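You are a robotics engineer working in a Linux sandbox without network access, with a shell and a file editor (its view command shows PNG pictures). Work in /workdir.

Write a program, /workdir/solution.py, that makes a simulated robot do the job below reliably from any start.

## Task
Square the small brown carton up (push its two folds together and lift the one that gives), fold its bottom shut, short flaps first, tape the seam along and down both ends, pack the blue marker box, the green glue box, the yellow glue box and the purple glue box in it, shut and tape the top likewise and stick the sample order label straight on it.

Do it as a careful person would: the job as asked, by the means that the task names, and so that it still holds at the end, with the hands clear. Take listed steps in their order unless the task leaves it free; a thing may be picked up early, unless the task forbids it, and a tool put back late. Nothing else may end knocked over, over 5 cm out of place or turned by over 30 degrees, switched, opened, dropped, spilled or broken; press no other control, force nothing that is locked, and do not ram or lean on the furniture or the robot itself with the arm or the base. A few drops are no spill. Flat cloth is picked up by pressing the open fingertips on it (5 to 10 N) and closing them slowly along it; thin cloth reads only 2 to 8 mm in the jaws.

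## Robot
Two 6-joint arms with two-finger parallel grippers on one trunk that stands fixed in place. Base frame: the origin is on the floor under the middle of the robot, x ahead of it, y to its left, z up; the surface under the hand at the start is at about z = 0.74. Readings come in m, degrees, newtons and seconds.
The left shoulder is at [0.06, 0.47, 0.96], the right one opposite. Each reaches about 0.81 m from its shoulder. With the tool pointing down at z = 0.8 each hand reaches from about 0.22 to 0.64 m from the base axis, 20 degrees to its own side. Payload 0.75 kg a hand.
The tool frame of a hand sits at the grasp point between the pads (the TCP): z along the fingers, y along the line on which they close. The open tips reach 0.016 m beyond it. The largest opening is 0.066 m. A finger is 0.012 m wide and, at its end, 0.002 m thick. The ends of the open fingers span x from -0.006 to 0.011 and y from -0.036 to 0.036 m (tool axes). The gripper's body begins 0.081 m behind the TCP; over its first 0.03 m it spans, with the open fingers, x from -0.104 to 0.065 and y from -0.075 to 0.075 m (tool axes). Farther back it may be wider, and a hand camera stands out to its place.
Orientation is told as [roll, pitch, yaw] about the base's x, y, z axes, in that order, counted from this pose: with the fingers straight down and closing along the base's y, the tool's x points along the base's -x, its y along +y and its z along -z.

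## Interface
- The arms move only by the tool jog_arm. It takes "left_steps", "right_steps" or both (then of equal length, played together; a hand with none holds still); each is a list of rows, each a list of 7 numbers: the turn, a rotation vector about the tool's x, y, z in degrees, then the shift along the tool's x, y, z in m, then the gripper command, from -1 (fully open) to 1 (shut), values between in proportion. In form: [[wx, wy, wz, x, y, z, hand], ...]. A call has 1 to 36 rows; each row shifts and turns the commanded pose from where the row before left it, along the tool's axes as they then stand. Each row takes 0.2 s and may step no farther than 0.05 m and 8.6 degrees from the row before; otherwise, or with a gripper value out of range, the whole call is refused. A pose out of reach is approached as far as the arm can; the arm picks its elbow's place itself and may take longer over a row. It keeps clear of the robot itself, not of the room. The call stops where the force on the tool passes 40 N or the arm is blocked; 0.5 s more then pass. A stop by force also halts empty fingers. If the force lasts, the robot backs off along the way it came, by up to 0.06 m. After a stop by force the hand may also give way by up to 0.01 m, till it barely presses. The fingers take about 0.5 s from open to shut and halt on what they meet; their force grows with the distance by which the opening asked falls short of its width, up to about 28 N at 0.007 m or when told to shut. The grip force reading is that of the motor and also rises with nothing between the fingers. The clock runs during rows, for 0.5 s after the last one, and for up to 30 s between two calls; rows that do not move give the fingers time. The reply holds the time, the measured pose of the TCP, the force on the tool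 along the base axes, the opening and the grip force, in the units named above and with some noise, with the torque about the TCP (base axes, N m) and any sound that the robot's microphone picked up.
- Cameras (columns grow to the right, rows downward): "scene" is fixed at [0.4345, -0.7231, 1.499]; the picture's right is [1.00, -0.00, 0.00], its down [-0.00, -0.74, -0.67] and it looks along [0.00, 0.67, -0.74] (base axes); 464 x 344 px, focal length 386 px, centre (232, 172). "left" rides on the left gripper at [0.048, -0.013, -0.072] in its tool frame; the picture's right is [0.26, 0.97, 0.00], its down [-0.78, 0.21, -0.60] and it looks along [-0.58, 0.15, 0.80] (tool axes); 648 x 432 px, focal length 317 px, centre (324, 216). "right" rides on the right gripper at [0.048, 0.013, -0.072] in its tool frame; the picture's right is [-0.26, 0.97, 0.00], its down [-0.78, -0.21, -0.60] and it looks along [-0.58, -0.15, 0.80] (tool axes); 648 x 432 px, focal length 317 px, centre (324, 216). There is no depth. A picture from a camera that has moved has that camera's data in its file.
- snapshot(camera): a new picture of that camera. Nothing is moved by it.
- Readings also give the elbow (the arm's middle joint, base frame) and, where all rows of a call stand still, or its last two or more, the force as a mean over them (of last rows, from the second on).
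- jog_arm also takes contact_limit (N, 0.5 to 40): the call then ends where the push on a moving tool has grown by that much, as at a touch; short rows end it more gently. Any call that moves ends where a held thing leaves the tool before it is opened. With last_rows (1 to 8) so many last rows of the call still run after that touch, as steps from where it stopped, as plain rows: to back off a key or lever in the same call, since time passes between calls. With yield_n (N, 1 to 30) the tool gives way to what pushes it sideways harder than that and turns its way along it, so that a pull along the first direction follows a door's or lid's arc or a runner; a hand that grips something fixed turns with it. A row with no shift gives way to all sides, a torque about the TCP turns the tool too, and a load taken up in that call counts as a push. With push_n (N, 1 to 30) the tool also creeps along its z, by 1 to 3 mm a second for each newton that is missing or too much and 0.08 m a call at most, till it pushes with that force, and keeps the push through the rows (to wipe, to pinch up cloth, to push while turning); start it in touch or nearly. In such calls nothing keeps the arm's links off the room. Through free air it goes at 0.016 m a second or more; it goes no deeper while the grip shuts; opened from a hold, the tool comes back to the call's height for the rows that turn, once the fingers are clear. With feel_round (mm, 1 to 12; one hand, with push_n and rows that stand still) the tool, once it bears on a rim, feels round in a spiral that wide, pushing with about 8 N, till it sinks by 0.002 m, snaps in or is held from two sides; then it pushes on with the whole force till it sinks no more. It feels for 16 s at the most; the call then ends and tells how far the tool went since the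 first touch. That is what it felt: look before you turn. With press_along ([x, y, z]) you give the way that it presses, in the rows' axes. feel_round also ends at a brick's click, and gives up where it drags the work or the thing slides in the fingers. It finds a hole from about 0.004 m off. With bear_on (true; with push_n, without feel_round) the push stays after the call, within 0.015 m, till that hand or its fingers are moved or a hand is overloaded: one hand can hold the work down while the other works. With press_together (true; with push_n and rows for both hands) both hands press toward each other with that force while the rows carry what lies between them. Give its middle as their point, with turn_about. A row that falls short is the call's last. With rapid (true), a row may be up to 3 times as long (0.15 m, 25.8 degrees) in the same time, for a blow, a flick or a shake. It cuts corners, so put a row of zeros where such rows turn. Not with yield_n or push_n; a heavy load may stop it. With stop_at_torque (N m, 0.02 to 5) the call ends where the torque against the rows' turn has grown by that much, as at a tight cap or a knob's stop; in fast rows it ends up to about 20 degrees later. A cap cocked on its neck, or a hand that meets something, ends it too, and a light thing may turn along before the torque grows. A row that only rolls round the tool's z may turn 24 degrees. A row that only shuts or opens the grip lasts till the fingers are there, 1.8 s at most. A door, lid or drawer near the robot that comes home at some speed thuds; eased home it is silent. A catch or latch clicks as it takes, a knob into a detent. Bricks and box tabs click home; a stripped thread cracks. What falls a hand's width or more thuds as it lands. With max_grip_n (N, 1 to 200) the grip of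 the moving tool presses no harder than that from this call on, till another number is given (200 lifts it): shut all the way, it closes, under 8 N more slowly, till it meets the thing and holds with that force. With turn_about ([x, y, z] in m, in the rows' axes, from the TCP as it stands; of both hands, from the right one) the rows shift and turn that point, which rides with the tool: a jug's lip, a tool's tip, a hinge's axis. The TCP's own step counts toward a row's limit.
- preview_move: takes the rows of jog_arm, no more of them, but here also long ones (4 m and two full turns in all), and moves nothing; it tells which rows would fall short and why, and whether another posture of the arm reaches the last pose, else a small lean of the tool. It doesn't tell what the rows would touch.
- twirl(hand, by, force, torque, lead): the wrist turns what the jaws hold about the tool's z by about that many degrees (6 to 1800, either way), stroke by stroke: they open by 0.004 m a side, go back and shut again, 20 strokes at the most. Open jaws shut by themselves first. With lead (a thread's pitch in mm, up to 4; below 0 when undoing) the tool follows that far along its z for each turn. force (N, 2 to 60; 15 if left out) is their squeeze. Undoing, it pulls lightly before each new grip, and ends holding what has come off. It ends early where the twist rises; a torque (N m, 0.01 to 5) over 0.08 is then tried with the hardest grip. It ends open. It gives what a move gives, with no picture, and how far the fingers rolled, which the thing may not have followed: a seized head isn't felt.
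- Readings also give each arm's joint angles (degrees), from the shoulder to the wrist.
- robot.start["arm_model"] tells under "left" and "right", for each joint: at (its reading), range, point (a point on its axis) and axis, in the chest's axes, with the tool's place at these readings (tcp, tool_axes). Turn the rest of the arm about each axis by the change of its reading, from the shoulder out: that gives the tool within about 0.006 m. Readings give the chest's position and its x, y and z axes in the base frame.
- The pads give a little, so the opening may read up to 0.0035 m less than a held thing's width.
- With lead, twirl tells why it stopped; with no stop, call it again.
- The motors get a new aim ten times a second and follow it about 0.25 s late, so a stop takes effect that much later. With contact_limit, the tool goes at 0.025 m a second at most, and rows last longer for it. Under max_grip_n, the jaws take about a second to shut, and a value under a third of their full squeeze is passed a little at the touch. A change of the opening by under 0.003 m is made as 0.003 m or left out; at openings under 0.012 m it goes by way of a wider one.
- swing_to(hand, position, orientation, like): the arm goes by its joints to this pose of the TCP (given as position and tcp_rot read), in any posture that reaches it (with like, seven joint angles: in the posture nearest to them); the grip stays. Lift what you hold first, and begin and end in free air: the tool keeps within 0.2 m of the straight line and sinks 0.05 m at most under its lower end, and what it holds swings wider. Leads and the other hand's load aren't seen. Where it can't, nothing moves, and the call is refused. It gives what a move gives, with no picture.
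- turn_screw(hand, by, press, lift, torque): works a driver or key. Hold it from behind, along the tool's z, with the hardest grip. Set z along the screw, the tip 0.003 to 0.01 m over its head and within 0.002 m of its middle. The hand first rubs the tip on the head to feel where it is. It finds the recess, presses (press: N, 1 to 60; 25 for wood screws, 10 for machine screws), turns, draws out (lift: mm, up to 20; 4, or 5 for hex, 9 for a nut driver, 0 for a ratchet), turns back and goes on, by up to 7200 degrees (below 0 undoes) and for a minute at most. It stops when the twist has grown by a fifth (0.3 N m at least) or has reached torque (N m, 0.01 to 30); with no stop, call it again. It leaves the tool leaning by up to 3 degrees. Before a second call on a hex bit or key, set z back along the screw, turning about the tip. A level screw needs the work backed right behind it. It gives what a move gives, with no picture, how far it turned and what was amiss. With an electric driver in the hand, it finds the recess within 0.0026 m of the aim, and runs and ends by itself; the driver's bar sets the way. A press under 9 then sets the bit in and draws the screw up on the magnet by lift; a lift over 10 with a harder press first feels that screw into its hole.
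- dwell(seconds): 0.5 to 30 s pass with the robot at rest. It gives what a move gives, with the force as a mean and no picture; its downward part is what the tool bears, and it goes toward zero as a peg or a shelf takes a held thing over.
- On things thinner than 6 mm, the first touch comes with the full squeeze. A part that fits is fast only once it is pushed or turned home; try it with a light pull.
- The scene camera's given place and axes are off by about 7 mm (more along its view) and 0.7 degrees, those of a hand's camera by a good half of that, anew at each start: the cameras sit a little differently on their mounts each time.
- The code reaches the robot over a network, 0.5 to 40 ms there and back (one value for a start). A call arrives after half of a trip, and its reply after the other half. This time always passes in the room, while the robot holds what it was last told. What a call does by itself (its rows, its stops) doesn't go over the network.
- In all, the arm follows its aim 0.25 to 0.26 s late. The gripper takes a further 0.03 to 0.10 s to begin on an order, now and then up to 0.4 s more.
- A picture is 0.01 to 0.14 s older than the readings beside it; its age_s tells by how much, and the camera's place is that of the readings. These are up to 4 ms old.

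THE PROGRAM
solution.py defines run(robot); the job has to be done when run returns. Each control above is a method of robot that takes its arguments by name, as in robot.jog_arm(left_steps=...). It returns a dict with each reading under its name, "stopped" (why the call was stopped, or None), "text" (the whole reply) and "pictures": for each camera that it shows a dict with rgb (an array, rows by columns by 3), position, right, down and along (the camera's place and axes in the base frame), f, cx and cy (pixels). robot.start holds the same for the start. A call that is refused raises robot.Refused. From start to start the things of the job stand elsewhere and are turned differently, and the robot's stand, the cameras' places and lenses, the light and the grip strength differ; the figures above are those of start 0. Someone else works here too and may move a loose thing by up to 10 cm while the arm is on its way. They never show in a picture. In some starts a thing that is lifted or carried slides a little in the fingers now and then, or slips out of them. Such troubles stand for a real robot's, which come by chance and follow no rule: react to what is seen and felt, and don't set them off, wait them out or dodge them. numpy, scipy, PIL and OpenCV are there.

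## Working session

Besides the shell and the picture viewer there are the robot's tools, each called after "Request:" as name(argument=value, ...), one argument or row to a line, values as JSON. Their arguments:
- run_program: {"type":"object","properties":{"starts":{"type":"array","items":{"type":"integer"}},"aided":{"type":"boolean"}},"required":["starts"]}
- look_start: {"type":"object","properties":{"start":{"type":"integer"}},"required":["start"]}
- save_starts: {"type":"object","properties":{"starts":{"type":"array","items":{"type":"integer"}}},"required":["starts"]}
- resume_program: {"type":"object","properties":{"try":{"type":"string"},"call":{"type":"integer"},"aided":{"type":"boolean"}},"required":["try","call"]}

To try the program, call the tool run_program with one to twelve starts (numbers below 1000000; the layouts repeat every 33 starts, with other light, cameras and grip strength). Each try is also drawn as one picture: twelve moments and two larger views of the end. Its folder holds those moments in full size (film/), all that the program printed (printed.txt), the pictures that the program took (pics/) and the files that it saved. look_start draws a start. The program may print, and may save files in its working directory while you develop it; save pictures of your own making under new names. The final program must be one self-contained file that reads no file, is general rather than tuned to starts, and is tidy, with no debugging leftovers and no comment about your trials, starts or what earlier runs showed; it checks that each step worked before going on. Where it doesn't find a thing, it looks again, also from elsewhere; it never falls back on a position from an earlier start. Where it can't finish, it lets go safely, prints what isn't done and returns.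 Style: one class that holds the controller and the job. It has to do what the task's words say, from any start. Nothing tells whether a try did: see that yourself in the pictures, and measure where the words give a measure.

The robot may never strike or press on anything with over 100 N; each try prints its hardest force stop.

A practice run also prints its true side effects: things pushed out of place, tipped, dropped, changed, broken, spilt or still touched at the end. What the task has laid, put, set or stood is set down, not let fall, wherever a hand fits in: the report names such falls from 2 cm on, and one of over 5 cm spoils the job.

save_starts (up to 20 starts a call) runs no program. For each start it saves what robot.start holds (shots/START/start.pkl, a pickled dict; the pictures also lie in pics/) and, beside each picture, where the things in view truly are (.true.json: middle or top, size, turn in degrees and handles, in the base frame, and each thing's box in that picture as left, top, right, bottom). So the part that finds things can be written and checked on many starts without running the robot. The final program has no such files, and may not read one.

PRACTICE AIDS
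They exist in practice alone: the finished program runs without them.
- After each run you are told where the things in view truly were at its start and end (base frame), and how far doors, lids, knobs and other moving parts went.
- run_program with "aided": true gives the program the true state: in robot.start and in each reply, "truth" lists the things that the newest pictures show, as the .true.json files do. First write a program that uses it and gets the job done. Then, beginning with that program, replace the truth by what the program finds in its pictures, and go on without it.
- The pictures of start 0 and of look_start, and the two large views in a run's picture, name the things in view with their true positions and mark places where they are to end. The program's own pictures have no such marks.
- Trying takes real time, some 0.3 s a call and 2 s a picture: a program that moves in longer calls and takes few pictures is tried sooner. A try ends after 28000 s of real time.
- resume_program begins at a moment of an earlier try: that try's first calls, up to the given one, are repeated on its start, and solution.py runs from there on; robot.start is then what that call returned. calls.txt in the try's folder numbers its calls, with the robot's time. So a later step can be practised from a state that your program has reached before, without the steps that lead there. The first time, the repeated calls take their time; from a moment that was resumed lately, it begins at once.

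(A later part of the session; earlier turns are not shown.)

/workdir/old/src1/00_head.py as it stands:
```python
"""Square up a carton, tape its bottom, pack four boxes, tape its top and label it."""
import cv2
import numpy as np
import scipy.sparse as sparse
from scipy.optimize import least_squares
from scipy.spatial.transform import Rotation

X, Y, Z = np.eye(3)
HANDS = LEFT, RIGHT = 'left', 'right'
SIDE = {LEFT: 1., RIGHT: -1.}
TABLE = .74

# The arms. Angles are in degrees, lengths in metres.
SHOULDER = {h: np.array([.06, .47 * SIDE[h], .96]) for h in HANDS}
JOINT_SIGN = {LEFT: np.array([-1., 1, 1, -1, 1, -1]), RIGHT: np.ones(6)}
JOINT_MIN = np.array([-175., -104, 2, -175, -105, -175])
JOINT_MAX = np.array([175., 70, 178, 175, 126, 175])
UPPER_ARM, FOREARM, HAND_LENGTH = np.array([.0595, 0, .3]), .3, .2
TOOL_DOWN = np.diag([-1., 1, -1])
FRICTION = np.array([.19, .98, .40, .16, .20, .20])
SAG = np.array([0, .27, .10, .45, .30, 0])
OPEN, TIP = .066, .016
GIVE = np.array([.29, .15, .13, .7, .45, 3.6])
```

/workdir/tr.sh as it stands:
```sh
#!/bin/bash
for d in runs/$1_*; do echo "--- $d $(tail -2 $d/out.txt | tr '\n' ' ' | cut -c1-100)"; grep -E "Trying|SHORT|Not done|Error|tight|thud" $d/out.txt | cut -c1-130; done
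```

Request:
run_program(
  starts=[366,368,372,378,380,389,387,383],
  aided=true,
)

```text
start 366: the program ran to its end; ended at 1023 s after 561 calls; force stops 0; side effects: none; picture: runs/138_start366/film.png
truly, at the start (base frame, m): small brown carton middle [0.331, -0.041, 0.742], turned -75.0 degrees; blue marker box middle [0.467, 0.415, 0.76], turned 49.0 degrees; small brown carton inside top [0.288, -0.053, 0.828], turned -75.0 degrees; green glue box middle [0.577, 0.003, 0.761], turned 27.0 degrees; yellow glue box middle [0.268, 0.207, 0.754], turned -159.0 degrees; purple glue box middle [0.282, 0.362, 0.754], turned -131.0 degrees; sample order label middle [0.482, -0.383, 0.815], turned -81.0 degrees; small brown carton back wall middle [0.374, -0.206, 0.752], turned to 178.0 degrees (shut 90.0, open 0.0); small brown carton back top flap middle [0.465, -0.182, 0.752], turned to 0.0 degrees (shut 90.0, open 0.0); small brown carton back bottom flap middle [0.283, -0.229, 0.752], turned to 0.0 degrees (shut 90.0, open 0.0); small brown carton front top flap middle [0.421, -0.017, 0.742], turned to 0.0 degrees (shut 90.0, open 0.0); small brown carton left wall middle [0.322, -0.007, 0.749], turned to 2.0 degrees (shut 90.0, open 0.0); small brown carton left top flap middle [0.409, 0.016, 0.749], turned to 0.0 degrees (shut 90.0, open 0.0); small brown carton front bottom flap middle [0.24, -0.065, 0.742], turned to 0.0 degrees (shut 90.0, open 0.0); small brown carton left bottom flap middle [0.235, -0.03, 0.749], turned to 0.0 degrees (shut 90.0, open 0.0); label feeder middle [0.508, -0.379, 0.777], turned -81.0 degrees
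truly, at the end (base frame, m): small brown carton middle [0.35, -0.133, 0.792], turned 159.0 degrees; sample order label middle [0.365, -0.09, 0.844], turned -112.0 degrees; label feeder middle [0.508, -0.379, 0.777], turned -81.0 degrees; blue tape gun middle [0.424, -0.527, 0.769], turned 8.0 degrees; small brown carton front top flap middle [0.366, -0.093, 0.842], turned to 90.7 degrees (shut 90.0, open 0.0)
truly, parts that move: small brown carton back wall turns from 90 (shut) to 0 (open) degrees: 178 at the start, 45 to 178 on the way, 91.5 at the end; small brown carton back top flap turns from 90 (shut) to 0 (open) degrees: 0 at the start, -41.1 to 90.7 on the way, 90.6 at the end; small brown carton back bottom flap turns from 90 (shut) to 0 (open) degrees: 0 at the start, -0.8 to 90.7 on the way, 90.2 at the end; small brown carton front top flap turns from 90 (shut) to 0 (open) degrees: 0 at the start, -39.5 to 90.7 on the way, 90.7 at the end; small brown carton left wall turns from 90 (shut) to 0 (open) degrees: 2 at the start, 2 to 135 on the way, 88.5 at the end; small brown carton left top flap turns from 90 (shut) to 0 (open) degrees: 0 at the start, -39.6 to 172 on the way, 103.6 at the end; small brown carton front bottom flap turns from 90 (shut) to 0 (open) degrees: 0 at the start, -1.5 to 90.7 on the way, 90.2 at the end; small brown carton left bottom flap turns from 90 (shut) to 0 (open) degrees: 0 at the start, 0 to 172 on the way, 89.9 at the end

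start 368: the program ran to its end; ended at 1200 s after 625 calls; force stops 0; side effects: none; picture: runs/138_start368/film.png
truly, at the start (base frame, m): blue marker box middle [0.618, 0.383, 0.76], turned 100.0 degrees; small brown carton inside top [0.301, 0.062, 0.828], turned -75.0 degrees; green glue box middle [0.552, 0.028, 0.761], turned -62.0 degrees; yellow glue box middle [0.323, 0.303, 0.754], turned -103.0 degrees; purple glue box middle [0.266, 0.462, 0.754], turned 16.0 degrees; sample order label middle [0.385, -0.283, 0.815], turned -86.0 degrees; small brown carton back wall middle [0.387, -0.091, 0.752], turned to 178.0 degrees (shut 90.0, open 0.0); small brown carton back bottom flap middle [0.297, -0.115, 0.752], turned to 0.0 degrees (shut 90.0, open 0.0); small brown carton back top flap middle [0.478, -0.067, 0.752], turned to 0.0 degrees (shut 90.0, open 0.0); small brown carton front bottom flap middle [0.254, 0.05, 0.742], turned to 0.0 degrees (shut 90.0, open 0.0); small brown carton left wall middle [0.335, 0.107, 0.749], turned to 2.0 degrees (shut 90.0, open 0.0); small brown carton left bottom flap middle [0.248, 0.085, 0.749], turned to 0.0 degrees (shut 90.0, open 0.0); small brown carton front top flap middle [0.435, 0.097, 0.742], turned to 0.0 degrees (shut 90.0, open 0.0); small brown carton left top flap middle [0.422, 0.13, 0.749], turned to 0.0 degrees (shut 90.0, open 0.0); label feeder middle [0.411, -0.281, 0.777], turned -86.0 degrees
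truly, at the end (base frame, m): small brown carton middle [0.297, -0.021, 0.792], turned 148.0 degrees; blue marker box middle [0.34, 0.047, 0.795], turned -121.0 degrees; yellow glue box middle [0.368, 0.106, 0.761], turned 148.0 degrees; sample order label middle [0.385, -0.283, 0.815], turned -86.0 degrees; small brown carton back top flap middle [0.391, 0.144, 0.884], turned to -21.0 degrees (shut 90.0, open 0.0); label feeder middle [0.411, -0.281, 0.777], turned -86.0 degrees; blue tape gun middle [0.481, -0.478, 0.769], turned 16.0 degrees; small brown carton right top flap middle [0.272, 0.098, 0.85], turned to 75.4 degrees (shut 90.0, open 0.0); small brown carton back wall middle [0.382, 0.13, 0.793], turned to 92.1 degrees (shut 90.0, open 0.0)
truly, parts that move: small brown carton back wall turns from 90 (shut) to 0 (open) degrees: 178 at the start, 46 to 178 on the way, 92.1 at the end; small brown carton back bottom flap turns from 90 (shut) to 0 (open) degrees: 0 at the start, 0 to 90.6 on the way, 90.2 at the end; small brown carton back top flap turns from 90 (shut) to 0 (open) degrees: 0 at the start, -42.4 to 1.7 on the way, -21 at the end; small brown carton front bottom flap turns from 90 (shut) to 0 (open) degrees: 0 at the start, -0.2 to 90.6 on the way, 90.2 at the end; small brown carton left wall turns from 90 (shut) to 0 (open) degrees: 2 at the start, 2 to 134 on the way, 87.9 at the end; small brown carton left bottom flap turns from 90 (shut) to 0 (open) degrees: 0 at the start, -0.5 to 172 on the way, 89.7 at the end; small brown carton front top flap turns from 90 (shut) to 0 (open) degrees: 0 at the start, -43.1 to 2.7 on the way, -21.5 at the end; small brown carton left top flap turns from 90 (shut) to 0 (open) degrees: 0 at the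 start, -40.9 to 172 on the way, 105.6 at the end

start 372: the program ran to its end; ended at 1272 s after 669 calls; force stops 0; side effects: none; picture: runs/138_start372/film.png
truly, at the start (base frame, m): small brown carton middle [0.38, 0.075, 0.742], turned -90.0 degrees; blue marker box middle [0.521, 0.247, 0.76], turned -169.0 degrees; small brown carton inside top [0.335, 0.075, 0.828], turned -90.0 degrees; green glue box middle [0.562, 0.35, 0.761], turned -173.0 degrees; yellow glue box middle [0.227, 0.336, 0.754], turned -101.0 degrees; purple glue box middle [0.381, 0.401, 0.754], turned 3.0 degrees; sample order label middle [0.475, -0.31, 0.815], turned -90.0 degrees; small brown carton back wall middle [0.38, -0.095, 0.752], turned to 178.0 degrees (shut 90.0, open 0.0); small brown carton back bottom flap middle [0.286, -0.095, 0.752], turned to 0.0 degrees (shut 90.0, open 0.0); small brown carton back top flap middle [0.474, -0.095, 0.752], turned to 0.0 degrees (shut 90.0, open 0.0); small brown carton front bottom flap middle [0.286, 0.075, 0.742], turned to 0.0 degrees (shut 90.0, open 0.0); small brown carton left wall middle [0.38, 0.11, 0.749], turned to 2.0 degrees (shut 90.0, open 0.0); small brown carton left bottom flap middle [0.29, 0.11, 0.749], turned to 0.0 degrees (shut 90.0, open 0.0); small brown carton front top flap middle [0.474, 0.075, 0.742], turned to 0.0 degrees (shut 90.0, open 0.0); small brown carton left top flap middle [0.47, 0.11, 0.749], turned to 0.0 degrees (shut 90.0, open 0.0); label feeder middle [0.501, -0.31, 0.777], turned -90.0 degrees
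truly, at the end (base frame, m): small brown carton middle [0.357, -0.139, 0.792], turned 160.0 degrees; sample order label middle [0.372, -0.097, 0.845], turned -109.0 degrees; blue tape gun middle [0.397, -0.446, 0.769], turned 9.0 degrees; label feeder middle [0.501, -0.31, 0.777], turned -90.0 degrees; small brown carton front top flap middle [0.372, -0.098, 0.842], turned to 90.7 degrees (shut 90.0, open 0.0)
truly, parts that move: small brown carton back wall turns from 90 (shut) to 0 (open) degrees: 178 at the start, 46.9 to 178 on the way, 91.1 at the end; small brown carton back bottom flap turns from 90 (shut) to 0 (open) degrees: 0 at the start, 0 to 91 on the way, 90.2 at the end; small brown carton back top flap turns from 90 (shut) to 0 (open) degrees: 0 at the start, -42.1 to 90.8 on the way, 90.7 at the end; small brown carton front bottom flap turns from 90 (shut) to 0 (open) degrees: 0 at the start, -1 to 91 on the way, 90.2 at the end; small brown carton left wall turns from 90 (shut) to 0 (open) degrees: 2 at the start, 2 to 133.1 on the way, 88.9 at the end; small brown carton left bottom flap turns from 90 (shut) to 0 (open) degrees: 0 at the start, 0 to 172 on the way, 89.9 at the end; small brown carton front top flap turns from 90 (shut) to 0 (open) degrees: 0 at the start, -40.5 to 90.8 on the way, 90.7 at the end; small brown carton left top flap turns from 90 (shut) to 0 (open) degrees: 0 at the start, -41.3 to 172 on the way, 103.5 at the end

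start 378: the program ran to its end; ended at 993 s after 540 calls; force stops 0; side effects: none; picture: runs/138_start378/film.png
truly, at the start (base frame, m): small brown carton middle [0.411, 0.04, 0.742], turned -75.0 degrees; blue marker box middle [0.644, 0.133, 0.76], turned -18.0 degrees; small brown carton inside top [0.368, 0.029, 0.828], turned -75.0 degrees; green glue box middle [0.691, 0.393, 0.761], turned -167.0 degrees; yellow glue box middle [0.385, 0.25, 0.754], turned 104.0 degrees; purple glue box middle [0.488, 0.458, 0.754], turned -69.0 degrees; sample order label middle [0.628, -0.34, 0.815], turned -66.0 degrees; small brown carton front bottom flap middle [0.32, 0.016, 0.742], turned to 0.0 degrees (shut 90.0, open 0.0); small brown carton left bottom flap middle [0.315, 0.051, 0.749], turned to 0.0 degrees (shut 90.0, open 0.0); small brown carton back bottom flap middle [0.364, -0.148, 0.752], turned to 0.0 degrees (shut 90.0, open 0.0); small brown carton left wall middle [0.402, 0.074, 0.749], turned to 2.0 degrees (shut 90.0, open 0.0); small brown carton back wall middle [0.455, -0.124, 0.752], turned to 178.0 degrees (shut 90.0, open 0.0); small brown carton front top flap middle [0.502, 0.065, 0.742], turned to 0.0 degrees (shut 90.0, open 0.0); small brown carton left top flap middle [0.489, 0.098, 0.749], turned to 0.0 degrees (shut 90.0, open 0.0); small brown carton back top flap middle [0.546, -0.099, 0.752], turned to 0.0 degrees (shut 90.0, open 0.0)
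truly, at the end (base frame, m): small brown carton middle [0.361, -0.133, 0.792], turned 159.0 degrees; sample order label middle [0.377, -0.093, 0.845], turned -111.0 degrees; small brown carton front top flap middle [0.377, -0.093, 0.843], turned to 90.6 degrees (shut 90.0, open 0.0); blue tape gun middle [0.566, -0.526, 0.769], turned 4.0 degrees
truly, parts that move: small brown carton front bottom flap turns from 90 (shut) to 0 (open) degrees: 0 at the start, 0 to 90.5 on the way, 90.2 at the end; small brown carton left bottom flap turns from 90 (shut) to 0 (open) degrees: 0 at the start, -0.1 to 168.6 on the way, 89.9 at the end; small brown carton back bottom flap turns from 90 (shut) to 0 (open) degrees: 0 at the start, 0 to 90.6 on the way, 90 at the end; small brown carton left wall turns from 90 (shut) to 0 (open) degrees: 2 at the start, 2 to 133.6 on the way, 87.8 at the end; small brown carton back wall turns from 90 (shut) to 0 (open) degrees: 178 at the start, 46.4 to 178 on the way, 92.2 at the end; small brown carton front top flap turns from 90 (shut) to 0 (open) degrees: 0 at the start, -39.4 to 90.6 on the way, 90.6 at the end; small brown carton left top flap turns from 90 (shut) to 0 (open) degrees: 0 at the start, -41.9 to 172 on the way, 103.6 at the end; small brown carton back top flap turns from 90 (shut) to 0 (open) degrees: 0 at the start, -41.1 to 90.6 on the way, 90.5 at the end

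start 380: the program ran to its end; ended at 1071 s after 565 calls; force stops 0; side effects: none; picture: runs/138_start380/film.png
truly, at the start (base frame, m): small brown carton middle [0.48, 0.025, 0.742], turned -90.0 degrees; blue marker box middle [0.672, 0.212, 0.76], turned -71.0 degrees; small brown carton inside top [0.435, 0.025, 0.828], turned -90.0 degrees; green glue box middle [0.517, 0.35, 0.761], turned 107.0 degrees; yellow glue box middle [0.646, 0.37, 0.754], turned 76.0 degrees; purple glue box middle [0.385, 0.357, 0.754], turned -45.0 degrees; sample order label middle [0.575, -0.36, 0.815], turned -90.0 degrees; small brown carton left bottom flap middle [0.39, 0.06, 0.749], turned to 0.0 degrees (shut 90.0, open 0.0); small brown carton left wall middle [0.48, 0.06, 0.749], turned to 2.0 degrees (shut 90.0, open 0.0); small brown carton back bottom flap middle [0.386, -0.145, 0.752], turned to 0.0 degrees (shut 90.0, open 0.0); small brown carton front bottom flap middle [0.386, 0.025, 0.742], turned to 0.0 degrees (shut 90.0, open 0.0); small brown carton left top flap middle [0.57, 0.06, 0.749], turned to 0.0 degrees (shut 90.0, open 0.0); small brown carton back wall middle [0.48, -0.145, 0.752], turned to 178.0 degrees (shut 90.0, open 0.0); small brown carton front top flap middle [0.574, 0.025, 0.742], turned to 0.0 degrees (shut 90.0, open 0.0); small brown carton back top flap middle [0.574, -0.145, 0.752], turned to 0.0 degrees (shut 90.0, open 0.0)
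truly, at the end (base frame, m): small brown carton middle [0.344, -0.127, 0.792], turned 159.0 degrees; sample order label middle [0.359, -0.083, 0.844], turned -111.0 degrees; blue tape gun middle [0.502, -0.498, 0.769], turned 10.0 degrees; label feeder middle [0.601, -0.36, 0.777], turned -90.0 degrees; small brown carton front top flap middle [0.36, -0.087, 0.842], turned to 91.0 degrees (shut 90.0, open 0.0)
truly, parts that move: small brown carton left bottom flap turns from 90 (shut) to 0 (open) degrees: 0 at the start, -0.8 to 165.7 on the way, 90 at the end; small brown carton left wall turns from 90 (shut) to 0 (open) degrees: 2 at the start, 2 to 134.5 on the way, 90.4 at the end; small brown carton back bottom flap turns from 90 (shut) to 0 (open) degrees: 0 at the start, 0 to 90.8 on the way, 90.3 at the end; small brown carton front bottom flap turns from 90 (shut) to 0 (open) degrees: 0 at the start, -0.2 to 91 on the way, 90.2 at the end; small brown carton left top flap turns from 90 (shut) to 0 (open) degrees: 0 at the start, -38.9 to 172 on the way, 103.6 at the end; small brown carton back wall turns from 90 (shut) to 0 (open) degrees: 178 at the start, 45.6 to 178 on the way, 89.6 at the end; small brown carton front top flap turns from 90 (shut) to 0 (open) degrees: 0 at the start, -41 to 91 on the way, 91 at the end; small brown carton back top flap turns from 90 (shut) to 0 (open) degrees: 0 at the start, -41.5 to 91 on the way, 90.9 at the end

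start 389: the program ran to its end; ended at 1090 s after 562 calls; force stops 0; side effects: none; picture: runs/138_start389/film.png
truly, at the start (base frame, m): small brown carton middle [0.478, -0.049, 0.742], turned -84.0 degrees; blue marker box middle [0.68, 0.209, 0.76], turned -24.0 degrees; small brown carton inside top [0.433, -0.054, 0.828], turned -84.0 degrees; green glue box middle [0.718, 0.332, 0.761], turned 36.0 degrees; yellow glue box middle [0.544, 0.165, 0.754], turned -94.0 degrees; purple glue box middle [0.562, 0.355, 0.754], turned -4.0 degrees; sample order label middle [0.636, -0.387, 0.815], turned -79.0 degrees; small brown carton front bottom flap middle [0.385, -0.059, 0.742], turned to 0.0 degrees (shut 90.0, open 0.0); small brown carton left bottom flap middle [0.385, -0.024, 0.749], turned to 0.0 degrees (shut 90.0, open 0.0); small brown carton back bottom flap middle [0.402, -0.228, 0.752], turned to 0.0 degrees (shut 90.0, open 0.0); small brown carton left wall middle [0.474, -0.014, 0.749], turned to 2.0 degrees (shut 90.0, open 0.0); small brown carton left top flap middle [0.564, -0.005, 0.749], turned to 0.0 degrees (shut 90.0, open 0.0); small brown carton back wall middle [0.496, -0.218, 0.752], turned to 178.0 degrees (shut 90.0, open 0.0); small brown carton front top flap middle [0.571, -0.04, 0.742], turned to 0.0 degrees (shut 90.0, open 0.0)
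truly, at the end (base frame, m): small brown carton middle [0.36, -0.137, 0.792], turned 160.0 degrees; sample order label middle [0.372, -0.096, 0.845], turned -109.0 degrees; small brown carton front top flap middle [0.375, -0.096, 0.843], turned to 90.6 degrees (shut 90.0, open 0.0); blue tape gun middle [0.537, -0.532, 0.769], turned 2.0 degrees
truly, parts that move: small brown carton front bottom flap turns from 90 (shut) to 0 (open) degrees: 0 at the start, -1 to 90.7 on the way, 90.2 at the end; small brown carton left bottom flap turns from 90 (shut) to 0 (open) degrees: 0 at the start, -0.4 to 172 on the way, 89.9 at the end; small brown carton back bottom flap turns from 90 (shut) to 0 (open) degrees: 0 at the start, -0.9 to 90.6 on the way, 90.1 at the end; small brown carton left wall turns from 90 (shut) to 0 (open) degrees: 2 at the start, 2 to 135 on the way, 87.8 at the end; small brown carton left top flap turns from 90 (shut) to 0 (open) degrees: 0 at the start, -42.3 to 172 on the way, 103.7 at the end; small brown carton back wall turns from 90 (shut) to 0 (open) degrees: 178 at the start, 45 to 178 on the way, 92.2 at the end; small brown carton front top flap turns from 90 (shut) to 0 (open) degrees: 0 at the start, -38.6 to 90.6 on the way, 90.6 at the end; small brown carton right bottom flap turns from 90 (shut) to 0 (open) degrees: -0 at the start, -0.6 to 172 on the way, 89.8 at the end

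start 387: the program ran to its end; ended at 1155 s after 617 calls; force stops 0; side effects: none; picture: runs/138_start387/film.png
truly, at the start (base frame, m): small brown carton middle [0.359, -0.007, 0.742], turned -78.0 degrees; blue marker box middle [0.407, 0.415, 0.76], turned 31.0 degrees; small brown carton inside top [0.315, -0.017, 0.828], turned -78.0 degrees; green glue box middle [0.604, 0.195, 0.761], turned -88.0 degrees; yellow glue box middle [0.338, 0.205, 0.754], turned -96.0 degrees; purple glue box middle [0.241, 0.26, 0.754], turned -118.0 degrees; sample order label middle [0.505, -0.338, 0.815], turned -79.0 degrees; small brown carton back wall middle [0.393, -0.174, 0.752], turned to 178.0 degrees (shut 90.0, open 0.0); small brown carton back bottom flap middle [0.301, -0.193, 0.752], turned to 0.0 degrees (shut 90.0, open 0.0); small brown carton front bottom flap middle [0.267, -0.027, 0.742], turned to 0.0 degrees (shut 90.0, open 0.0); small brown carton left wall middle [0.351, 0.027, 0.749], turned to 2.0 degrees (shut 90.0, open 0.0); small brown carton left bottom flap middle [0.263, 0.008, 0.749], turned to 0.0 degrees (shut 90.0, open 0.0); small brown carton back top flap middle [0.485, -0.155, 0.752], turned to 0.0 degrees (shut 90.0, open 0.0); small brown carton front top flap middle [0.45, 0.012, 0.742], turned to 0.0 degrees (shut 90.0, open 0.0); small brown carton left top flap middle [0.439, 0.045, 0.749], turned to 0.0 degrees (shut 90.0, open 0.0); label feeder middle [0.53, -0.333, 0.777], turned -79.0 degrees
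truly, at the end (base frame, m): small brown carton middle [0.357, -0.134, 0.792], turned 160.0 degrees; sample order label middle [0.369, -0.09, 0.845], turned -110.0 degrees; blue tape gun middle [0.405, -0.522, 0.769], turned 27.0 degrees; label feeder middle [0.53, -0.333, 0.777], turned -79.0 degrees; small brown carton front top flap middle [0.372, -0.094, 0.843], turned to 90.6 degrees (shut 90.0, open 0.0)
truly, parts that move: small brown carton back wall turns from 90 (shut) to 0 (open) degrees: 178 at the start, 46.9 to 178 on the way, 91.7 at the end; small brown carton back bottom flap turns from 90 (shut) to 0 (open) degrees: 0 at the start, 0 to 90.7 on the way, 90.2 at the end; small brown carton front bottom flap turns from 90 (shut) to 0 (open) degrees: 0 at the start, -0.7 to 90.7 on the way, 90.2 at the end; small brown carton left wall turns from 90 (shut) to 0 (open) degrees: 2 at the start, 2 to 133.1 on the way, 88.3 at the end; small brown carton left bottom flap turns from 90 (shut) to 0 (open) degrees: 0 at the start, -0.5 to 168.6 on the way, 89.9 at the end; small brown carton back top flap turns from 90 (shut) to 0 (open) degrees: 0 at the start, -41.8 to 90.7 on the way, 90.6 at the end; small brown carton front top flap turns from 90 (shut) to 0 (open) degrees: 0 at the start, -38.3 to 90.6 on the way, 90.6 at the end; small brown carton left top flap turns from 90 (shut) to 0 (open) degrees: 0 at the start, -40.8 to 172 on the way, 103.6 at the end

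start 383: the program ran to its end; ended at 1355 s after 677 calls; force stops 0; side effects: none; picture: runs/138_start383/film.png
truly, at the start (base frame, m): small brown carton middle [0.376, 0.113, 0.742], turned -89.0 degrees; blue marker box middle [0.529, 0.312, 0.76], turned -22.0 degrees; small brown carton inside top [0.331, 0.112, 0.828], turned -89.0 degrees; green glue box middle [0.513, 0.432, 0.761], turned -23.0 degrees; yellow glue box middle [0.481, 0.542, 0.754], turned -37.0 degrees; purple glue box middle [0.292, 0.341, 0.754], turned 33.0 degrees; sample order label middle [0.365, -0.249, 0.815], turned -93.0 degrees; small brown carton back bottom flap middle [0.285, -0.059, 0.752], turned to 0.0 degrees (shut 90.0, open 0.0); small brown carton front bottom flap middle [0.282, 0.111, 0.742], turned to 0.0 degrees (shut 90.0, open 0.0); small brown carton left bottom flap middle [0.285, 0.146, 0.749], turned to 0.0 degrees (shut 90.0, open 0.0); small brown carton back wall middle [0.379, -0.057, 0.752], turned to 178.0 degrees (shut 90.0, open 0.0); small brown carton left wall middle [0.375, 0.148, 0.749], turned to 2.0 degrees (shut 90.0, open 0.0); small brown carton back top flap middle [0.473, -0.055, 0.752], turned to 0.0 degrees (shut 90.0, open 0.0); small brown carton front top flap middle [0.47, 0.115, 0.742], turned to 0.0 degrees (shut 90.0, open 0.0); small brown carton left top flap middle [0.465, 0.15, 0.749], turned to 0.0 degrees (shut 90.0, open 0.0); label feeder middle [0.391, -0.251, 0.777], turned -93.0 degrees
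truly, at the end (base frame, m): small brown carton middle [0.346, -0.129, 0.792], turned 158.0 degrees; sample order label middle [0.361, -0.085, 0.845], turned -112.0 degrees; blue tape gun middle [0.427, -0.4, 0.769], turned -7.0 degrees; label feeder middle [0.391, -0.251, 0.777], turned -93.0 degrees; small brown carton front top flap middle [0.362, -0.088, 0.843], turned to 90.6 degrees (shut 90.0, open 0.0)
truly, parts that move: small brown carton back bottom flap turns from 90 (shut) to 0 (open) degrees: 0 at the start, 0 to 90.6 on the way, 90.3 at the end; small brown carton front bottom flap turns from 90 (shut) to 0 (open) degrees: 0 at the start, 0 to 90.6 on the way, 90 at the end; small brown carton left bottom flap turns from 90 (shut) to 0 (open) degrees: 0 at the start, -0.2 to 172 on the way, 89.9 at the end; small brown carton back wall turns from 90 (shut) to 0 (open) degrees: 178 at the start, 46.7 to 178 on the way, 92.2 at the end; small brown carton left wall turns from 90 (shut) to 0 (open) degrees: 2 at the start, 2 to 133.3 on the way, 87.8 at the end; small brown carton back top flap turns from 90 (shut) to 0 (open) degrees: 0 at the start, -41.2 to 90.6 on the way, 90.5 at the end; small brown carton front top flap turns from 90 (shut) to 0 (open) degrees: 0 at the start, -41.5 to 90.6 on the way, 90.6 at the end; small brown carton left top flap turns from 90 (shut) to 0 (open) degrees: 0 at the start, -38.8 to 172 on the way, 103.4 at the end
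```

```bash
cd /workdir; ./tr.sh 138
```

```text
--- runs/138_start366 The carton is packed, taped and labelled. time 1022.5 calls 561 
  tight right 11
--- runs/138_start368 Not done: fold the short top flaps; fold the long top flaps; tape the top; put the gun back; stick t
SHORT 257 ["right hand out of reach, approached as far as the arm can: row 8 (row 8: the arm can't take that pose from this postur
Trying to pack the blue box: the arms cannot get at it
Trying to fold the short top flaps: something is in the way of a short flap
Trying to fold the short top flaps: something is in the way of a short flap
Trying to fold the short top flaps: something is in the way of a short flap
Trying to fold the short top flaps: something is in the way of a short flap
Trying to fold the short top flaps: something is in the way of a short flap
Trying to fold the short top flaps: something is in the way of a short flap
Trying to fold the short top flaps: something is in the way of a short flap
Trying to fold the short top flaps: something is in the way of a short flap
Not done: fold the short top flaps; fold the long top flaps; tape the top; put the gun back; stick the label on; rub the label dow
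--- runs/138_start372 The carton is packed, taped and labelled. time 1272.2 calls 669 
Trying to tape the bottom: the tape does not take on the far end
SHORT 310 ["right hand out of reach, approached as far as the arm can: row 8 (row 8: the arm can't take that pose from this postur
Trying to tape the top: the arms cannot get at it
Trying to tape the top: the gun is not to be made out in the hand
--- runs/138_start378 The carton is packed, taped and labelled. time 992.6 calls 540 
--- runs/138_start380 The carton is packed, taped and labelled. time 1070.8 calls 565 
Trying to pack the green box: the green is not where it was
--- runs/138_start383 The carton is packed, taped and labelled. time 1355.4 calls 677 
Trying to make room: the green is not where it was
Trying to make room: stopped in row 4 (left hand): the held thing left the tool; the commanded pose is now the measured one
  tight left 11
  tight right 11
--- runs/138_start387 The carton is packed, taped and labelled. time 1155.2 calls 617 
Trying to pack the green box: stopped in row 4 (left hand): the held thing left the tool; the commanded pose is now the measured o
Trying to stick the label on: the label is not where it was
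--- runs/138_start389 The carton is packed, taped and labelled. time 1089.5 calls 562 
```

```bash
cd /workdir && grep -n "pack the blue" runs/138_start368/out.txt | head; awk '/pack the blue/{f=1} f' runs/138_start368/out.txt | cut -c1-260 | head -70; cat ov.py | head -30; cat cl.py
```

```text
109:== 13 pack the blue box n377 t717
127:Trying to pack the blue box: the arms cannot get at it
== 13 pack the blue box n377 t717
  do carry_off [0, 10, 0, 0.025] [0]
  conf 379 blue (0,2,0) 93 0
  conf 381 blue (0,1,0) 124 0
  inspect 385 (-3,0,2,0,-1,0) 0.99 119 
  do put [1] [0]
  do pick [180, 22, 0] [0]
  conf 391 blue (3,0,0) 67 0
  conf 393 blue (2,0,0) 103 0
  inspect 397 (1,0,1,0,0,0) 0.79 77 
  do lower [0, 0] [0]
  inspect 401 (-1,0,-1,0,-1,0) 0.95 83 
  conf 402 carton (0,2,-1) 44 8
  inside b=38,-74 y(2,58,21,0,0) p(29,-28,21,-89,0) g(-22,-28,27,-89,6) b(42,-10,55,-87,90)
  do nudge [12, 180] [0]
  inside b=8,-72 y(2,58,21,0,0) p(27,-28,20,-89,6) g(-31,-28,28,-88,2) b(11,-10,55,-88,90)
  do nudge [12, 180] [0]
  inside b=6,-72 y(2,58,21,0,0) p(27,-28,20,-89,6) g(-32,-28,28,-89,2) b(10,-8,55,-89,90)
Trying to pack the blue box: the arms cannot get at it
  see 437 carton  (383,32,-25,91,-15,-23,-21,-21) moved(-3,1,0) err(-1,2,1) 0.95 282
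  inside b=6,-72 y(2,58,21,0,0) p(27,-28,20,-89,6) g(-32,-28,28,-89,2) b(10,-8,55,-89,90)
  do nudge [12, 180] [0]
  inside b=6,-70 y(2,58,21,0,0) p(27,-28,20,-89,6) g(-33,-28,28,-89,1) b(8,-8,55,-89,90)
  do nudge [12, 180] [0]
  inside b=4,-70 y(2,58,21,0,0) p(27,-28,20,-89,6) g(-33,-28,28,-89,1) b(8,-8,55,-89,90)
  inside p=24,-84 y(2,58,21,0,0) p(27,-28,20,-89,6) g(-33,-28,28,-89,1) b(8,-8,55,-89,90)
[458] end B(349,-49,792) y154 t90 BB90 BT-21 FT-22 LT-21 LW88 RB90 RT-20 
== 14 fold the short top flaps n458 t875
  do action [0, 18] [0, 0]
  conf 462 carton (-5,4,0) 62 5
Trying to fold the short top flaps: something is in the way of a short flap
  see 479 carton  (381,34,-26,91,-22,60,-16,60) moved(-5,3,-1) err(1,2,0) 0.86 312 0.85 280 upright 7
  do action [0, 18] [0, 0]
  conf 483 carton (-1,1,1) 61 5
Trying to fold the short top flaps: something is in the way of a short flap
  see 500 carton  (375,38,-27,91,-22,100,-20,100) moved(-6,5,-1) err(1,2,0) 0.89 301
  do action [0, 22] [0, 0]
  conf 504 carton (0,1,1) 61 4
Trying to fold the short top flaps: something is in the way of a short flap
  see 521 carton  (370,41,-28,91,-21,100,-20,100) moved(-4,2,-1) err(1,2,0) 0.98 300
  do action [0, 22] [0, 0]
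  conf 525 carton (0,1,0) 60 2
Trying to fold the short top flaps: something is in the way of a short flap
  see 542 carton  (364,44,-29,91,-21,100,-19,100) moved(-6,4,-1) err(0,2,0) 0.93 282
  do action [10, 18] [0, 0]
  conf 546 carton (0,1,0) 55 2
Trying to fold the short top flaps: something is in the way of a short flap
  see 563 carton  (358,48,-29,91,-21,100,-20,100) moved(-7,4,-1) err(1,1,1) 0.96 301
  do action [10, 18] [0, 0]
  conf 567 carton (0,0,0) 49 2
Trying to fold the short top flaps: something is in the way of a short flap
  see 584 carton  (351,50,-30,91,-21,100,-20,100) moved(-7,2,0) err(1,1,0) 0.97 277
  do action [10, 22] [0, 0]
  conf 588 carton (0,0,0) 53 4
Trying to fold the short top flaps: something is in the way of a short flap
  see 605 carton  (346,54,-30,91,-22,99,-20,100) moved(-5,3,-1) err(0,2,1) 0.97 273
  do action [10, 22] [0, 0]
  conf 609 carton (0,0,0) 52 2
Trying to fold the short top flaps: something is in the way of a short flap
[623] end B(297,-21,792) y148 t90 BT-21 FT-22 LB90 LT106 LW88 RB90 RT75 
Not done: fold the short top flaps; fold the long top flaps; tape the top; put the gun back; stick the label on; rub the label down; take the hands away
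time 1199.5 calls 625
"""ov.py RUN n,n,... [cols scale] : hand views with the outline of the noted shapes; green = on colour edge"""
import sys,glob,pickle,lib
from lib import *
from t_v import mont
def load(r):
    L=pickle.load(open(glob.glob(f'/workdir/runs/{r}*')[0]+'/log.pkl','rb'));V={}
    for d in L['views']:
        v=SimpleNamespace(**d);v.rgb=cv2.imdecode(v.rgb,1);V[v.n]=v
        if not hasattr(v,'fingers'): v.fingers=finger_outlines(v,v.tool[v.hand],[r for n,_,r,_ in L['calls'] if n==v.n][0][v.hand+'_finger_gap']) if v.hand in HANDS else []
    return L,V
def draw(im,v,sh):
    for col,parts in sh.items():
        px=project(v,np.array(parts));w,nr=outline(px,im.shape[:2]);P=(w@px.reshape(-1,3))[:,:2]
        if not len(P): continue
        i,o=(sample(odds(v,col),(P+k*nr)[None])[0] for k in(-4,4))
        for p,a,b in zip(P,i,o): cv2.circle(im,tuple(np.int32(p*4)),6,(0,255,0) if min(a,-b)>.4 else(255,0,0) if a<-.5 else(255,0,255) if b>.5 else(255,255,0),-1,cv2.LINE_AA,2)
    return im
def shapes(v,names):
    S=[]
    for n in names:
        if n=='held': S+=[posed_shape(h.name,v.tool[k]@h.pose) for k,h in v.held.items() if h]
        else: S.append(carton_shape(v.stance,v.place[n]) if n=='carton' else resting_shape(n,v.place[n]))
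    return S
if __name__=='__main__':
    L,V=load(sys.argv[1]);W=[]
    for a in sys.argv[2].split(','):
        n,*names=a.split(':');v=V[int(n)];im=v.rgb.copy()
        for sh in shapes(v,names or['carton']): draw(im,v,sh)
        W.append(im)
    mont(W,'/workdir/v/a.png',int(sys.argv[3]) if len(sys.argv)>3 else 2,float(sys.argv[4]) if len(sys.argv)>4 else 1.)
"""cl.py RUN a-b [x y yaw]: calls with finger positions in a frame"""
import sys,glob,pickle,lib
from lib import *
def I(v): return '('+','.join('%4d'%round(x) for x in v)+')'
def F(v): return '('+','.join('%6.1f'%x for x in v)+')'
d=glob.glob(f'runs/{sys.argv[1]}*')[0];L=pickle.load(open(d+'/log.pkl','rb'));a,b=map(int,sys.argv[2].split('-'))
c=Packer.__new__(Packer);vars(c).update(pickle.loads(L['states'][max(L['states'])][1]))
V={v['n']:v for v in L['views']};T=pose()
for n,name,rep,goal in L['calls']:
    if n in V and 'carton' in V[n]['place'] and n<=b:
        f=V[n]['place']['carton'];T=flat_pose(*f[:3])@pose((LENGTH - WIDTH * cos(f[3])) / 2 * X*(V[n]['stance'] in('flat','lying')))
    if not a<=n<=b or name=='snapshot': continue
    c.reply=rep;c.goal=goal;W=inverse(T);o=f'{n} {name[:5]}'
    for h,p in (LEFT,(0,0,TIP)),(RIGHT,(-.006,0,TIP)):
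        o+=f' {h[0]}{F(carry(W@c.tool(h),p)*1e3)} goal{I(carry(W@c.target(h),p)*1e3)} F{I(W[:3,:3]@rep[h+"_ft_force"])}'
    print(o,'STOP' if rep.get('stopped') else '')
```

View /workdir/runs/138_start368/film.png

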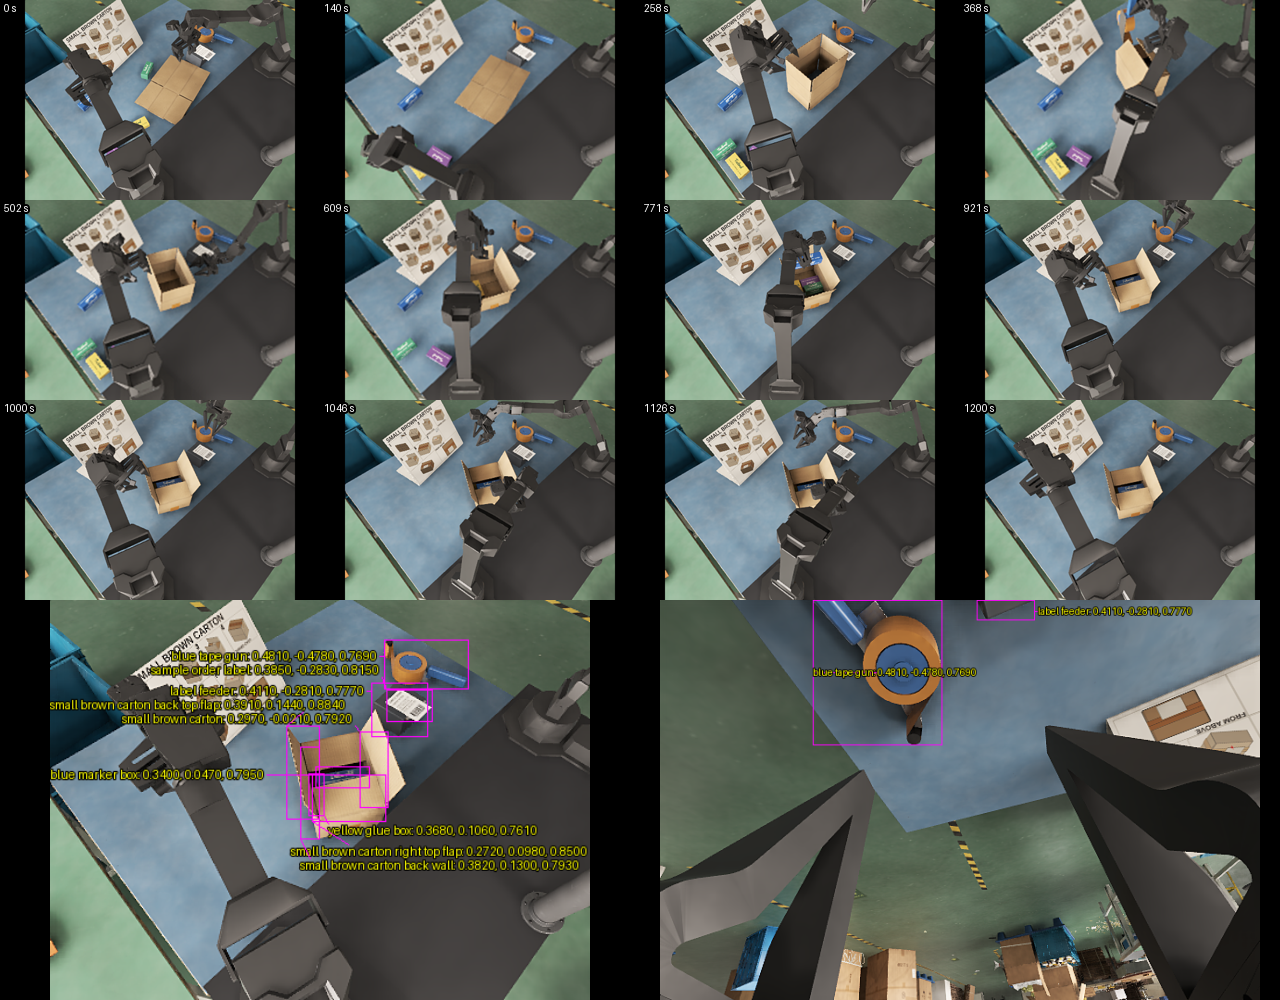

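```bash
cd /workdir && for d in runs/13[1268]_* runs/12[5-9]_* runs/130_*; do [ -f $d/out.txt ] || continue; echo "$d" | cut -c6-; awk '/pack the green/{f=1} /== 14/{f=0} f' $d/out.txt | grep -E "inside" | sed 's/y([^)]*) //' | awk '{print}' | sed 's/  inside//' | awk '{a[NR]=$0} END{for(i=1;i<=NR;i++) if (a[i] ~ /^ b=/ || (a[i] ~ /^ g=/ && a[i+1] ~ /^ b=/)) print a[i]}' | cut -c1-90; done 2>/dev/null | head -120
```

```text
131_start320
 g=-18,-82 p(30,-29,21,-90,6) g(-20,-28,27,-89,6)
 b=-2,-72 p(30,-29,21,-89,6) g(-20,-28,27,-90,6) b(-1,-4,66,88,6)
131_start321
 g=-12,-74 p(34,-28,21,-88,0) g(-13,-28,25,-88,0)
 b=-11,-84 p(34,-29,21,-89,0) g(-13,-27,25,-89,0) b(-10,-13,66,-90,0)
131_start322
 g=-12,-72 p(34,-27,21,-89,0) g(-14,-27,25,-89,0)
 b=-13,-76 p(34,-27,21,-89,0) g(-14,-27,25,-89,0) b(-14,-10,66,-90,0)
131_start323
 g=-14,-78 p(33,-29,21,-89,0) g(-15,-29,25,-89,0)
 b=-9,-76 p(33,-29,21,-89,0) g(-15,-29,25,-89,0) b(-10,-10,66,-89,0)
131_start324
 g=-15,-78 p(34,-29,22,-89,0) g(-13,-29,25,-89,0)
 b=-11,-84 p(34,-29,22,-89,0) g(-13,-29,25,-89,0) b(-8,-11,66,-90,0)
131_start325
 g=-17,-76 p(29,-27,21,-89,6) g(-19,-28,27,-89,6)
 b=-10,-84 p(29,-27,21,-89,6) g(-20,-28,27,-89,6) b(-9,-14,67,-90,6)
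131_start326
 g=-14,-76 p(35,-29,22,-88,0) g(-13,-29,25,-88,0)
 b=-13,-74 p(35,-29,22,-88,0) g(-13,-29,25,-88,0) b(-12,-7,66,-90,0)
132_start327
 g=-14,-74 p(34,-26,22,-89,0) g(-13,-25,25,-89,0)
 b=-11,-76 p(34,-26,22,-89,0) g(-13,-25,25,-89,0) b(-10,-10,66,-90,0)
132_start328
 g=-15,-82 p(34,-28,21,-89,0) g(-14,-28,25,-89,0)
 b=-9,-76 p(34,-28,21,-89,0) g(-14,-28,25,-89,0) b(-10,-10,66,-90,0)
132_start329
 g=-12,-74 p(34,-28,21,-88,0) g(-13,-29,25,-88,0)
 b=-14,-74 p(34,-28,21,-88,0) g(-13,-29,25,-88,0) b(-15,-9,66,-90,0)
132_start330
 g=-13,-76 p(34,-29,21,-89,2) g(-15,-28,25,-89,0)
 b=-13,-74 p(34,-29,21,-89,2) g(-15,-28,25,-89,0) b(-12,-11,66,-90,0)
132_start331
 g=-14,-76 p(34,-26,21,-88,0) g(-13,-29,25,-88,0)
 b=-7,-76 p(34,-26,21,-88,0) g(-13,-29,25,-88,0) b(-7,-8,66,-89,0)
132_start332
 g=-14,-74 p(35,-30,21,-89,0) g(-13,-26,25,-89,0)
 b=-11,-76 p(35,-30,21,-89,0) g(-13,-26,25,-89,0) b(-9,-10,66,-89,0)
132_start350
 g=-13,-74 p(36,-29,21,89,0) g(-11,-26,25,89,0)
 b=-9,-84 p(36,-29,21,89,0) g(-11,-26,25,89,0) b(-7,-11,66,-89,0)
132_start355
 g=-12,-74 p(34,-27,21,-89,0) g(-13,-27,25,-89,0)
 b=-9,-74 p(34,-27,21,-89,0) g(-13,-27,25,-89,0) b(-11,-9,66,-89,0)
136_start333
136_start334
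 g=-13,-74 p(34,-30,21,-89,0) g(-14,-28,25,-89,0)
 b=-4,-74 p(34,-30,21,-89,0) g(-14,-28,25,-89,0) b(-4,-7,66,-90,0)
136_start335
 g=-13,-76 p(34,-28,21,-88,0) g(-14,-30,25,-88,0)
 b=-8,-76 p(34,-28,21,-88,0) g(-14,-30,25,-88,0) b(-8,-10,66,-89,0)
136_start336
 g=-13,-76 p(36,-29,22,-90,0) g(-12,-30,25,-90,0)
 b=-4,-74 p(36,-29,22,-90,0) g(-12,-30,25,-90,0) b(-6,-8,66,-90,0)
136_start337
 g=-13,-74 p(34,-30,21,-89,0) g(-14,-29,25,-89,0)
 b=0,-74 p(34,-30,21,-89,0) g(-14,-29,25,-89,0) b(0,-10,66,-90,0)
136_start362
 g=-13,-78 p(35,-29,21,-89,0) g(-13,-30,25,-89,0)
 b=-6,-84 p(35,-29,21,-89,0) g(-13,-30,25,-89,0) b(-3,-11,66,89,0)
138_start366
 g=-15,-76 p(33,-30,21,-88,0) g(-14,-28,25,-88,0)
 b=0,-70 p(33,-30,21,-88,0) g(-14,-28,25,-88,0) b(-2,-2,66,-89,0)
138_start368
 g=-21,-76 p(27,-28,20,-89,6) g(-22,-28,27,-89,6)
 b=38,-74 p(29,-28,21,-89,0) g(-22,-28,27,-89,6) b(42,-10,55,-87,90)
 b=8,-72 p(27,-28,20,-89,6) g(-31,-28,28,-88,2) b(11,-10,55,-88,90)
 b=6,-72 p(27,-28,20,-89,6) g(-32,-28,28,-89,2) b(10,-8,55,-89,90)
 b=6,-72 p(27,-28,20,-89,6) g(-32,-28,28,-89,2) b(10,-8,55,-89,90)
 b=6,-70 p(27,-28,20,-89,6) g(-33,-28,28,-89,1) b(8,-8,55,-89,90)
 b=4,-70 p(27,-28,20,-89,6) g(-33,-28,28,-89,1) b(8,-8,55,-89,90)
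138_start372
 g=-15,-84 p(33,-29,21,-89,0) g(-15,-30,25,-89,0)
 b=4,-74 p(33,-29,21,-89,0) g(-15,-30,25,-89,0) b(4,-7,66,-90,0)
 b=-2,-74 p(33,-29,21,-89,0) g(-15,-30,25,-89,0) b(-2,-7,66,-90,0)
138_start378
 g=-13,-74 p(35,-27,21,-88,0) g(-13,-26,25,-88,0)
 b=-4,-74 p(35,-27,21,-88,0) g(-13,-26,25,-88,0) b(-4,-8,66,-90,0)
138_start380
 g=-15,-84 p(33,-30,21,-90,0) g(-14,-30,25,-90,0)
 b=-2,-74 p(33,-30,21,-90,0) g(-14,-30,25,-90,0) b(-2,-7,66,-90,0)
138_start383
 g=-13,-74 p(37,-29,21,89,0) g(-11,-26,25,89,0)
 b=-6,-84 p(37,-29,21,89,0) g(-11,-26,25,89,0) b(-4,-10,66,-90,0)
138_start387
 g=-13,-76 p(33,-29,21,-88,0) g(-14,-29,25,-88,0)
 b=-10,-76 p(33,-29,21,-88,0) g(-14,-29,25,-88,0) b(-8,-10,66,-89,0)
138_start389
 g=-11,-74 p(35,-28,21,-88,0) g(-13,-26,25,-88,0)
 b=-8,-72 p(35,-28,21,-88,0) g(-13,-26,25,-88,0) b(-8,-6,66,-89,0)
127_start307
 g=-12,-76 p(34,-28,22,-88,0) g(-14,-28,25,-88,0)
 b=-7,-72 p(34,-28,22,-88,0) g(-14,-28,25,-88,0) b(-9,-7,66,-89,0)
127_start308
 g=-15,-84 p(34,-29,21,-88,0) g(-14,-30,25,-88,0)
 b=-5,-72 p(34,-29,21,-88,0) g(-14,-30,25,-88,0) b(-4,-5,66,-89,0)
128_start312
 g=-14,-76 p(34,-28,21,-88,0) g(-14,-29,25,-88,0)
 b=-9,-84 p(34,-28,21,-88,0) g(-14,-29,25,-88,0) b(-9,-12,66,-90,0)
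128_start313
 g=-12,-82 p(34,-29,21,-88,0) g(-13,-30,25,-88,0)
 b=-13,-84 p(34,-29,21,-88,0) g(-13,-30,25,-88,0) b(-12,-11,66,-89,0)
128_start314
 g=-13,-74 p(33,-28,21,-88,0) g(-14,-26,25,-88,0)
 b=-11,-72 p(33,-28,21,-88,0) g(-14,-26,25,-88,0) b(-11,-6,66,-90,0)
128_start315
 g=-12,-74 p(34,-29,21,-88,0) g(-13,-28,25,-88,0)
 b=-11,-76 p(34,-29,21,-88,0) g(-13,-28,25,-88,0) b(-9,-10,66,-90,0)
128_start316
 g=-14,-76 p(35,-29,22,-90,0) g(-13,-27,25,-90,0)
 b=-7,-84 p(35,-29,22,-90,0) g(-13,-26,25,-90,0) b(-9,-12,66,89,0)
128_start317
128_start318
 g=-13,-74 p(34,-29,21,-90,0) g(-14,-28,25,-90,0)
 b=-11,-76 p(34,-29,21,-90,0) g(-14,-28,25,-90,0) b(-11,-10,66,-90,0)
128_start319
 g=-22,-74 p(26,-30,20,-90,6) g(-23,-25,27,-90,6)
 b=-8,-76 p(26,-30,20,-90,6) g(-23,-25,27,-90,6) b(-7,-9,67,89,6)
129_start317
```

```bash
cd /workdir && grep -n -A42 "def crease" src/50_carton.py; sed -n 44,56p src/00_head.py
```

```text
186:    def crease(self):
187-        """Fold both short flaps in, pinch them against their walls, and take the carton by them to where it can be shut."""
188-        def action(*leans):
189-            def at(x, z, gap=OPEN):
190-                mark = {}
191-                for hand, lean in zip(HANDS, leans):
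192-                    point = np.array([SIDE[hand] * (x - .1215 - gap / 2), lean / 400 - .02, z - BOARD])
193-                    mark[hand] = self.rim() @ tips(point, pointing(Y, lean * np.interp(x, [-.05, .04], [2, 1])))
194-                return mark
195-
196-            self.gap = {h: OPEN for h in HANDS}
197-            self.reach(at(-.05, .1))
198-            self.confirm('carton')
199-            self.move(at(-.05, .06), *(at(.055 * sin(a) - .004 * cos(a), .055 * cos(a) + .004 * sin(a)) for a in (-15, 0, 20, 40, 60, 80, 95)),
200-                      at(.05, -.022), speed=.06)
201-            self.expect(all(self.tool(h)[2, 3] < self.target(h)[2, 3] + .015 for h in HANDS), 'a short flap is not folded in')
202-            self.insist(at(.005, -.022, .008), gaps={h: 0 for h in HANDS}, speed=.02, max_grip_n=200)
203-            self.call('dwell', seconds=3)
204-            pinched = self.rehearsal or all(.0038 < self.opening(h) < .012 for h in HANDS)
205-            start, marks = self.place['carton'], []
206-            for figures in np.linspace(start[:3], goal if pinched else start[:3], 5):
207-                self.foresee(self.stance, figures, start[4], 100)
208-                marks.append(at(.005, -.012 if self.stance == 'upended' else -.02, .008))
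209-            self.move(*marks, at(.005, -.02, .008), speed=.08)
210-            self.insist(at(.052, -.022), gaps={h: OPEN for h in HANDS}, speed=.03)
211-            self.move(at(.052, .02), at(-.03, .03))
212-            self.expect(pinched, 'something is in the way of a short flap')
213-
214-        best = SEALING if self.stance == 'upended' else CLOSING
215-        goal = best if self.rehearsal else self.site(best, self.fold, self.tape)
216-        self.perform(action, product((0, 10), (18, 22)), touching=['carton'])
217-        self.watch('carton')
218-
219-    def insist(self, mark, **options):
220-        """A move in which the fingers may lose their touch with the work."""
221-        for _ in range(4):
222-            try:
223-                return self.move(mark, **options)
224-            except Trouble as trouble:
225-                if 'left the tool' not in str(trouble):
226-                    raise
227-        raise Trouble('the fingers keep losing their hold')
228-
                   [-14, 25, 68, 87, 106, 68], [31, 14, 68, 33, 109, 40], [29, 36, 66, 5, 71, -92],
                   [65, 12, 87, -58, 88, -87], [65, -38, 139, -91, 22, -133], [70, -8, 130, -121, 30, -111],
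                   [68, -18, 132, -41, 45, -3], [13, -13, 100, 14, 88, 13]])
SPREAD = np.array([1.5, .7, .7, 4, 2, 3, .003, .003, .003, .4, .4, .01, .004, .004, .004, .4, .4, .4])
REST = np.array([13., -13, 90, 0, 88, 13])

# The things. The carton's length, width and height are those between its creases.
LENGTH, WIDTH, HEIGHT, BOARD = .24, .17, .101, .0035
LONG_FLAP, SHORT_FLAP = .087, .082
BOXES = {'yellow': (.11, .053, .028), 'purple': (.11, .053, .028), 'green': (.102, .042, .042), 'blue': (.14, .04, .04)}
LABEL, DROOP, FEEDER, FEEDER_TOP = (.114, .076, .0005), 13, (.12, .118, .075), .816
ROLLER, SLANTS = np.array([.1415, -.0505, 0]), (50, 42, 34, 28, 22, 14, 6)
EMPTY = SimpleNamespace(points=np.zeros((1, 3)), width=0, mass=0, tip=TIP * Z)
```

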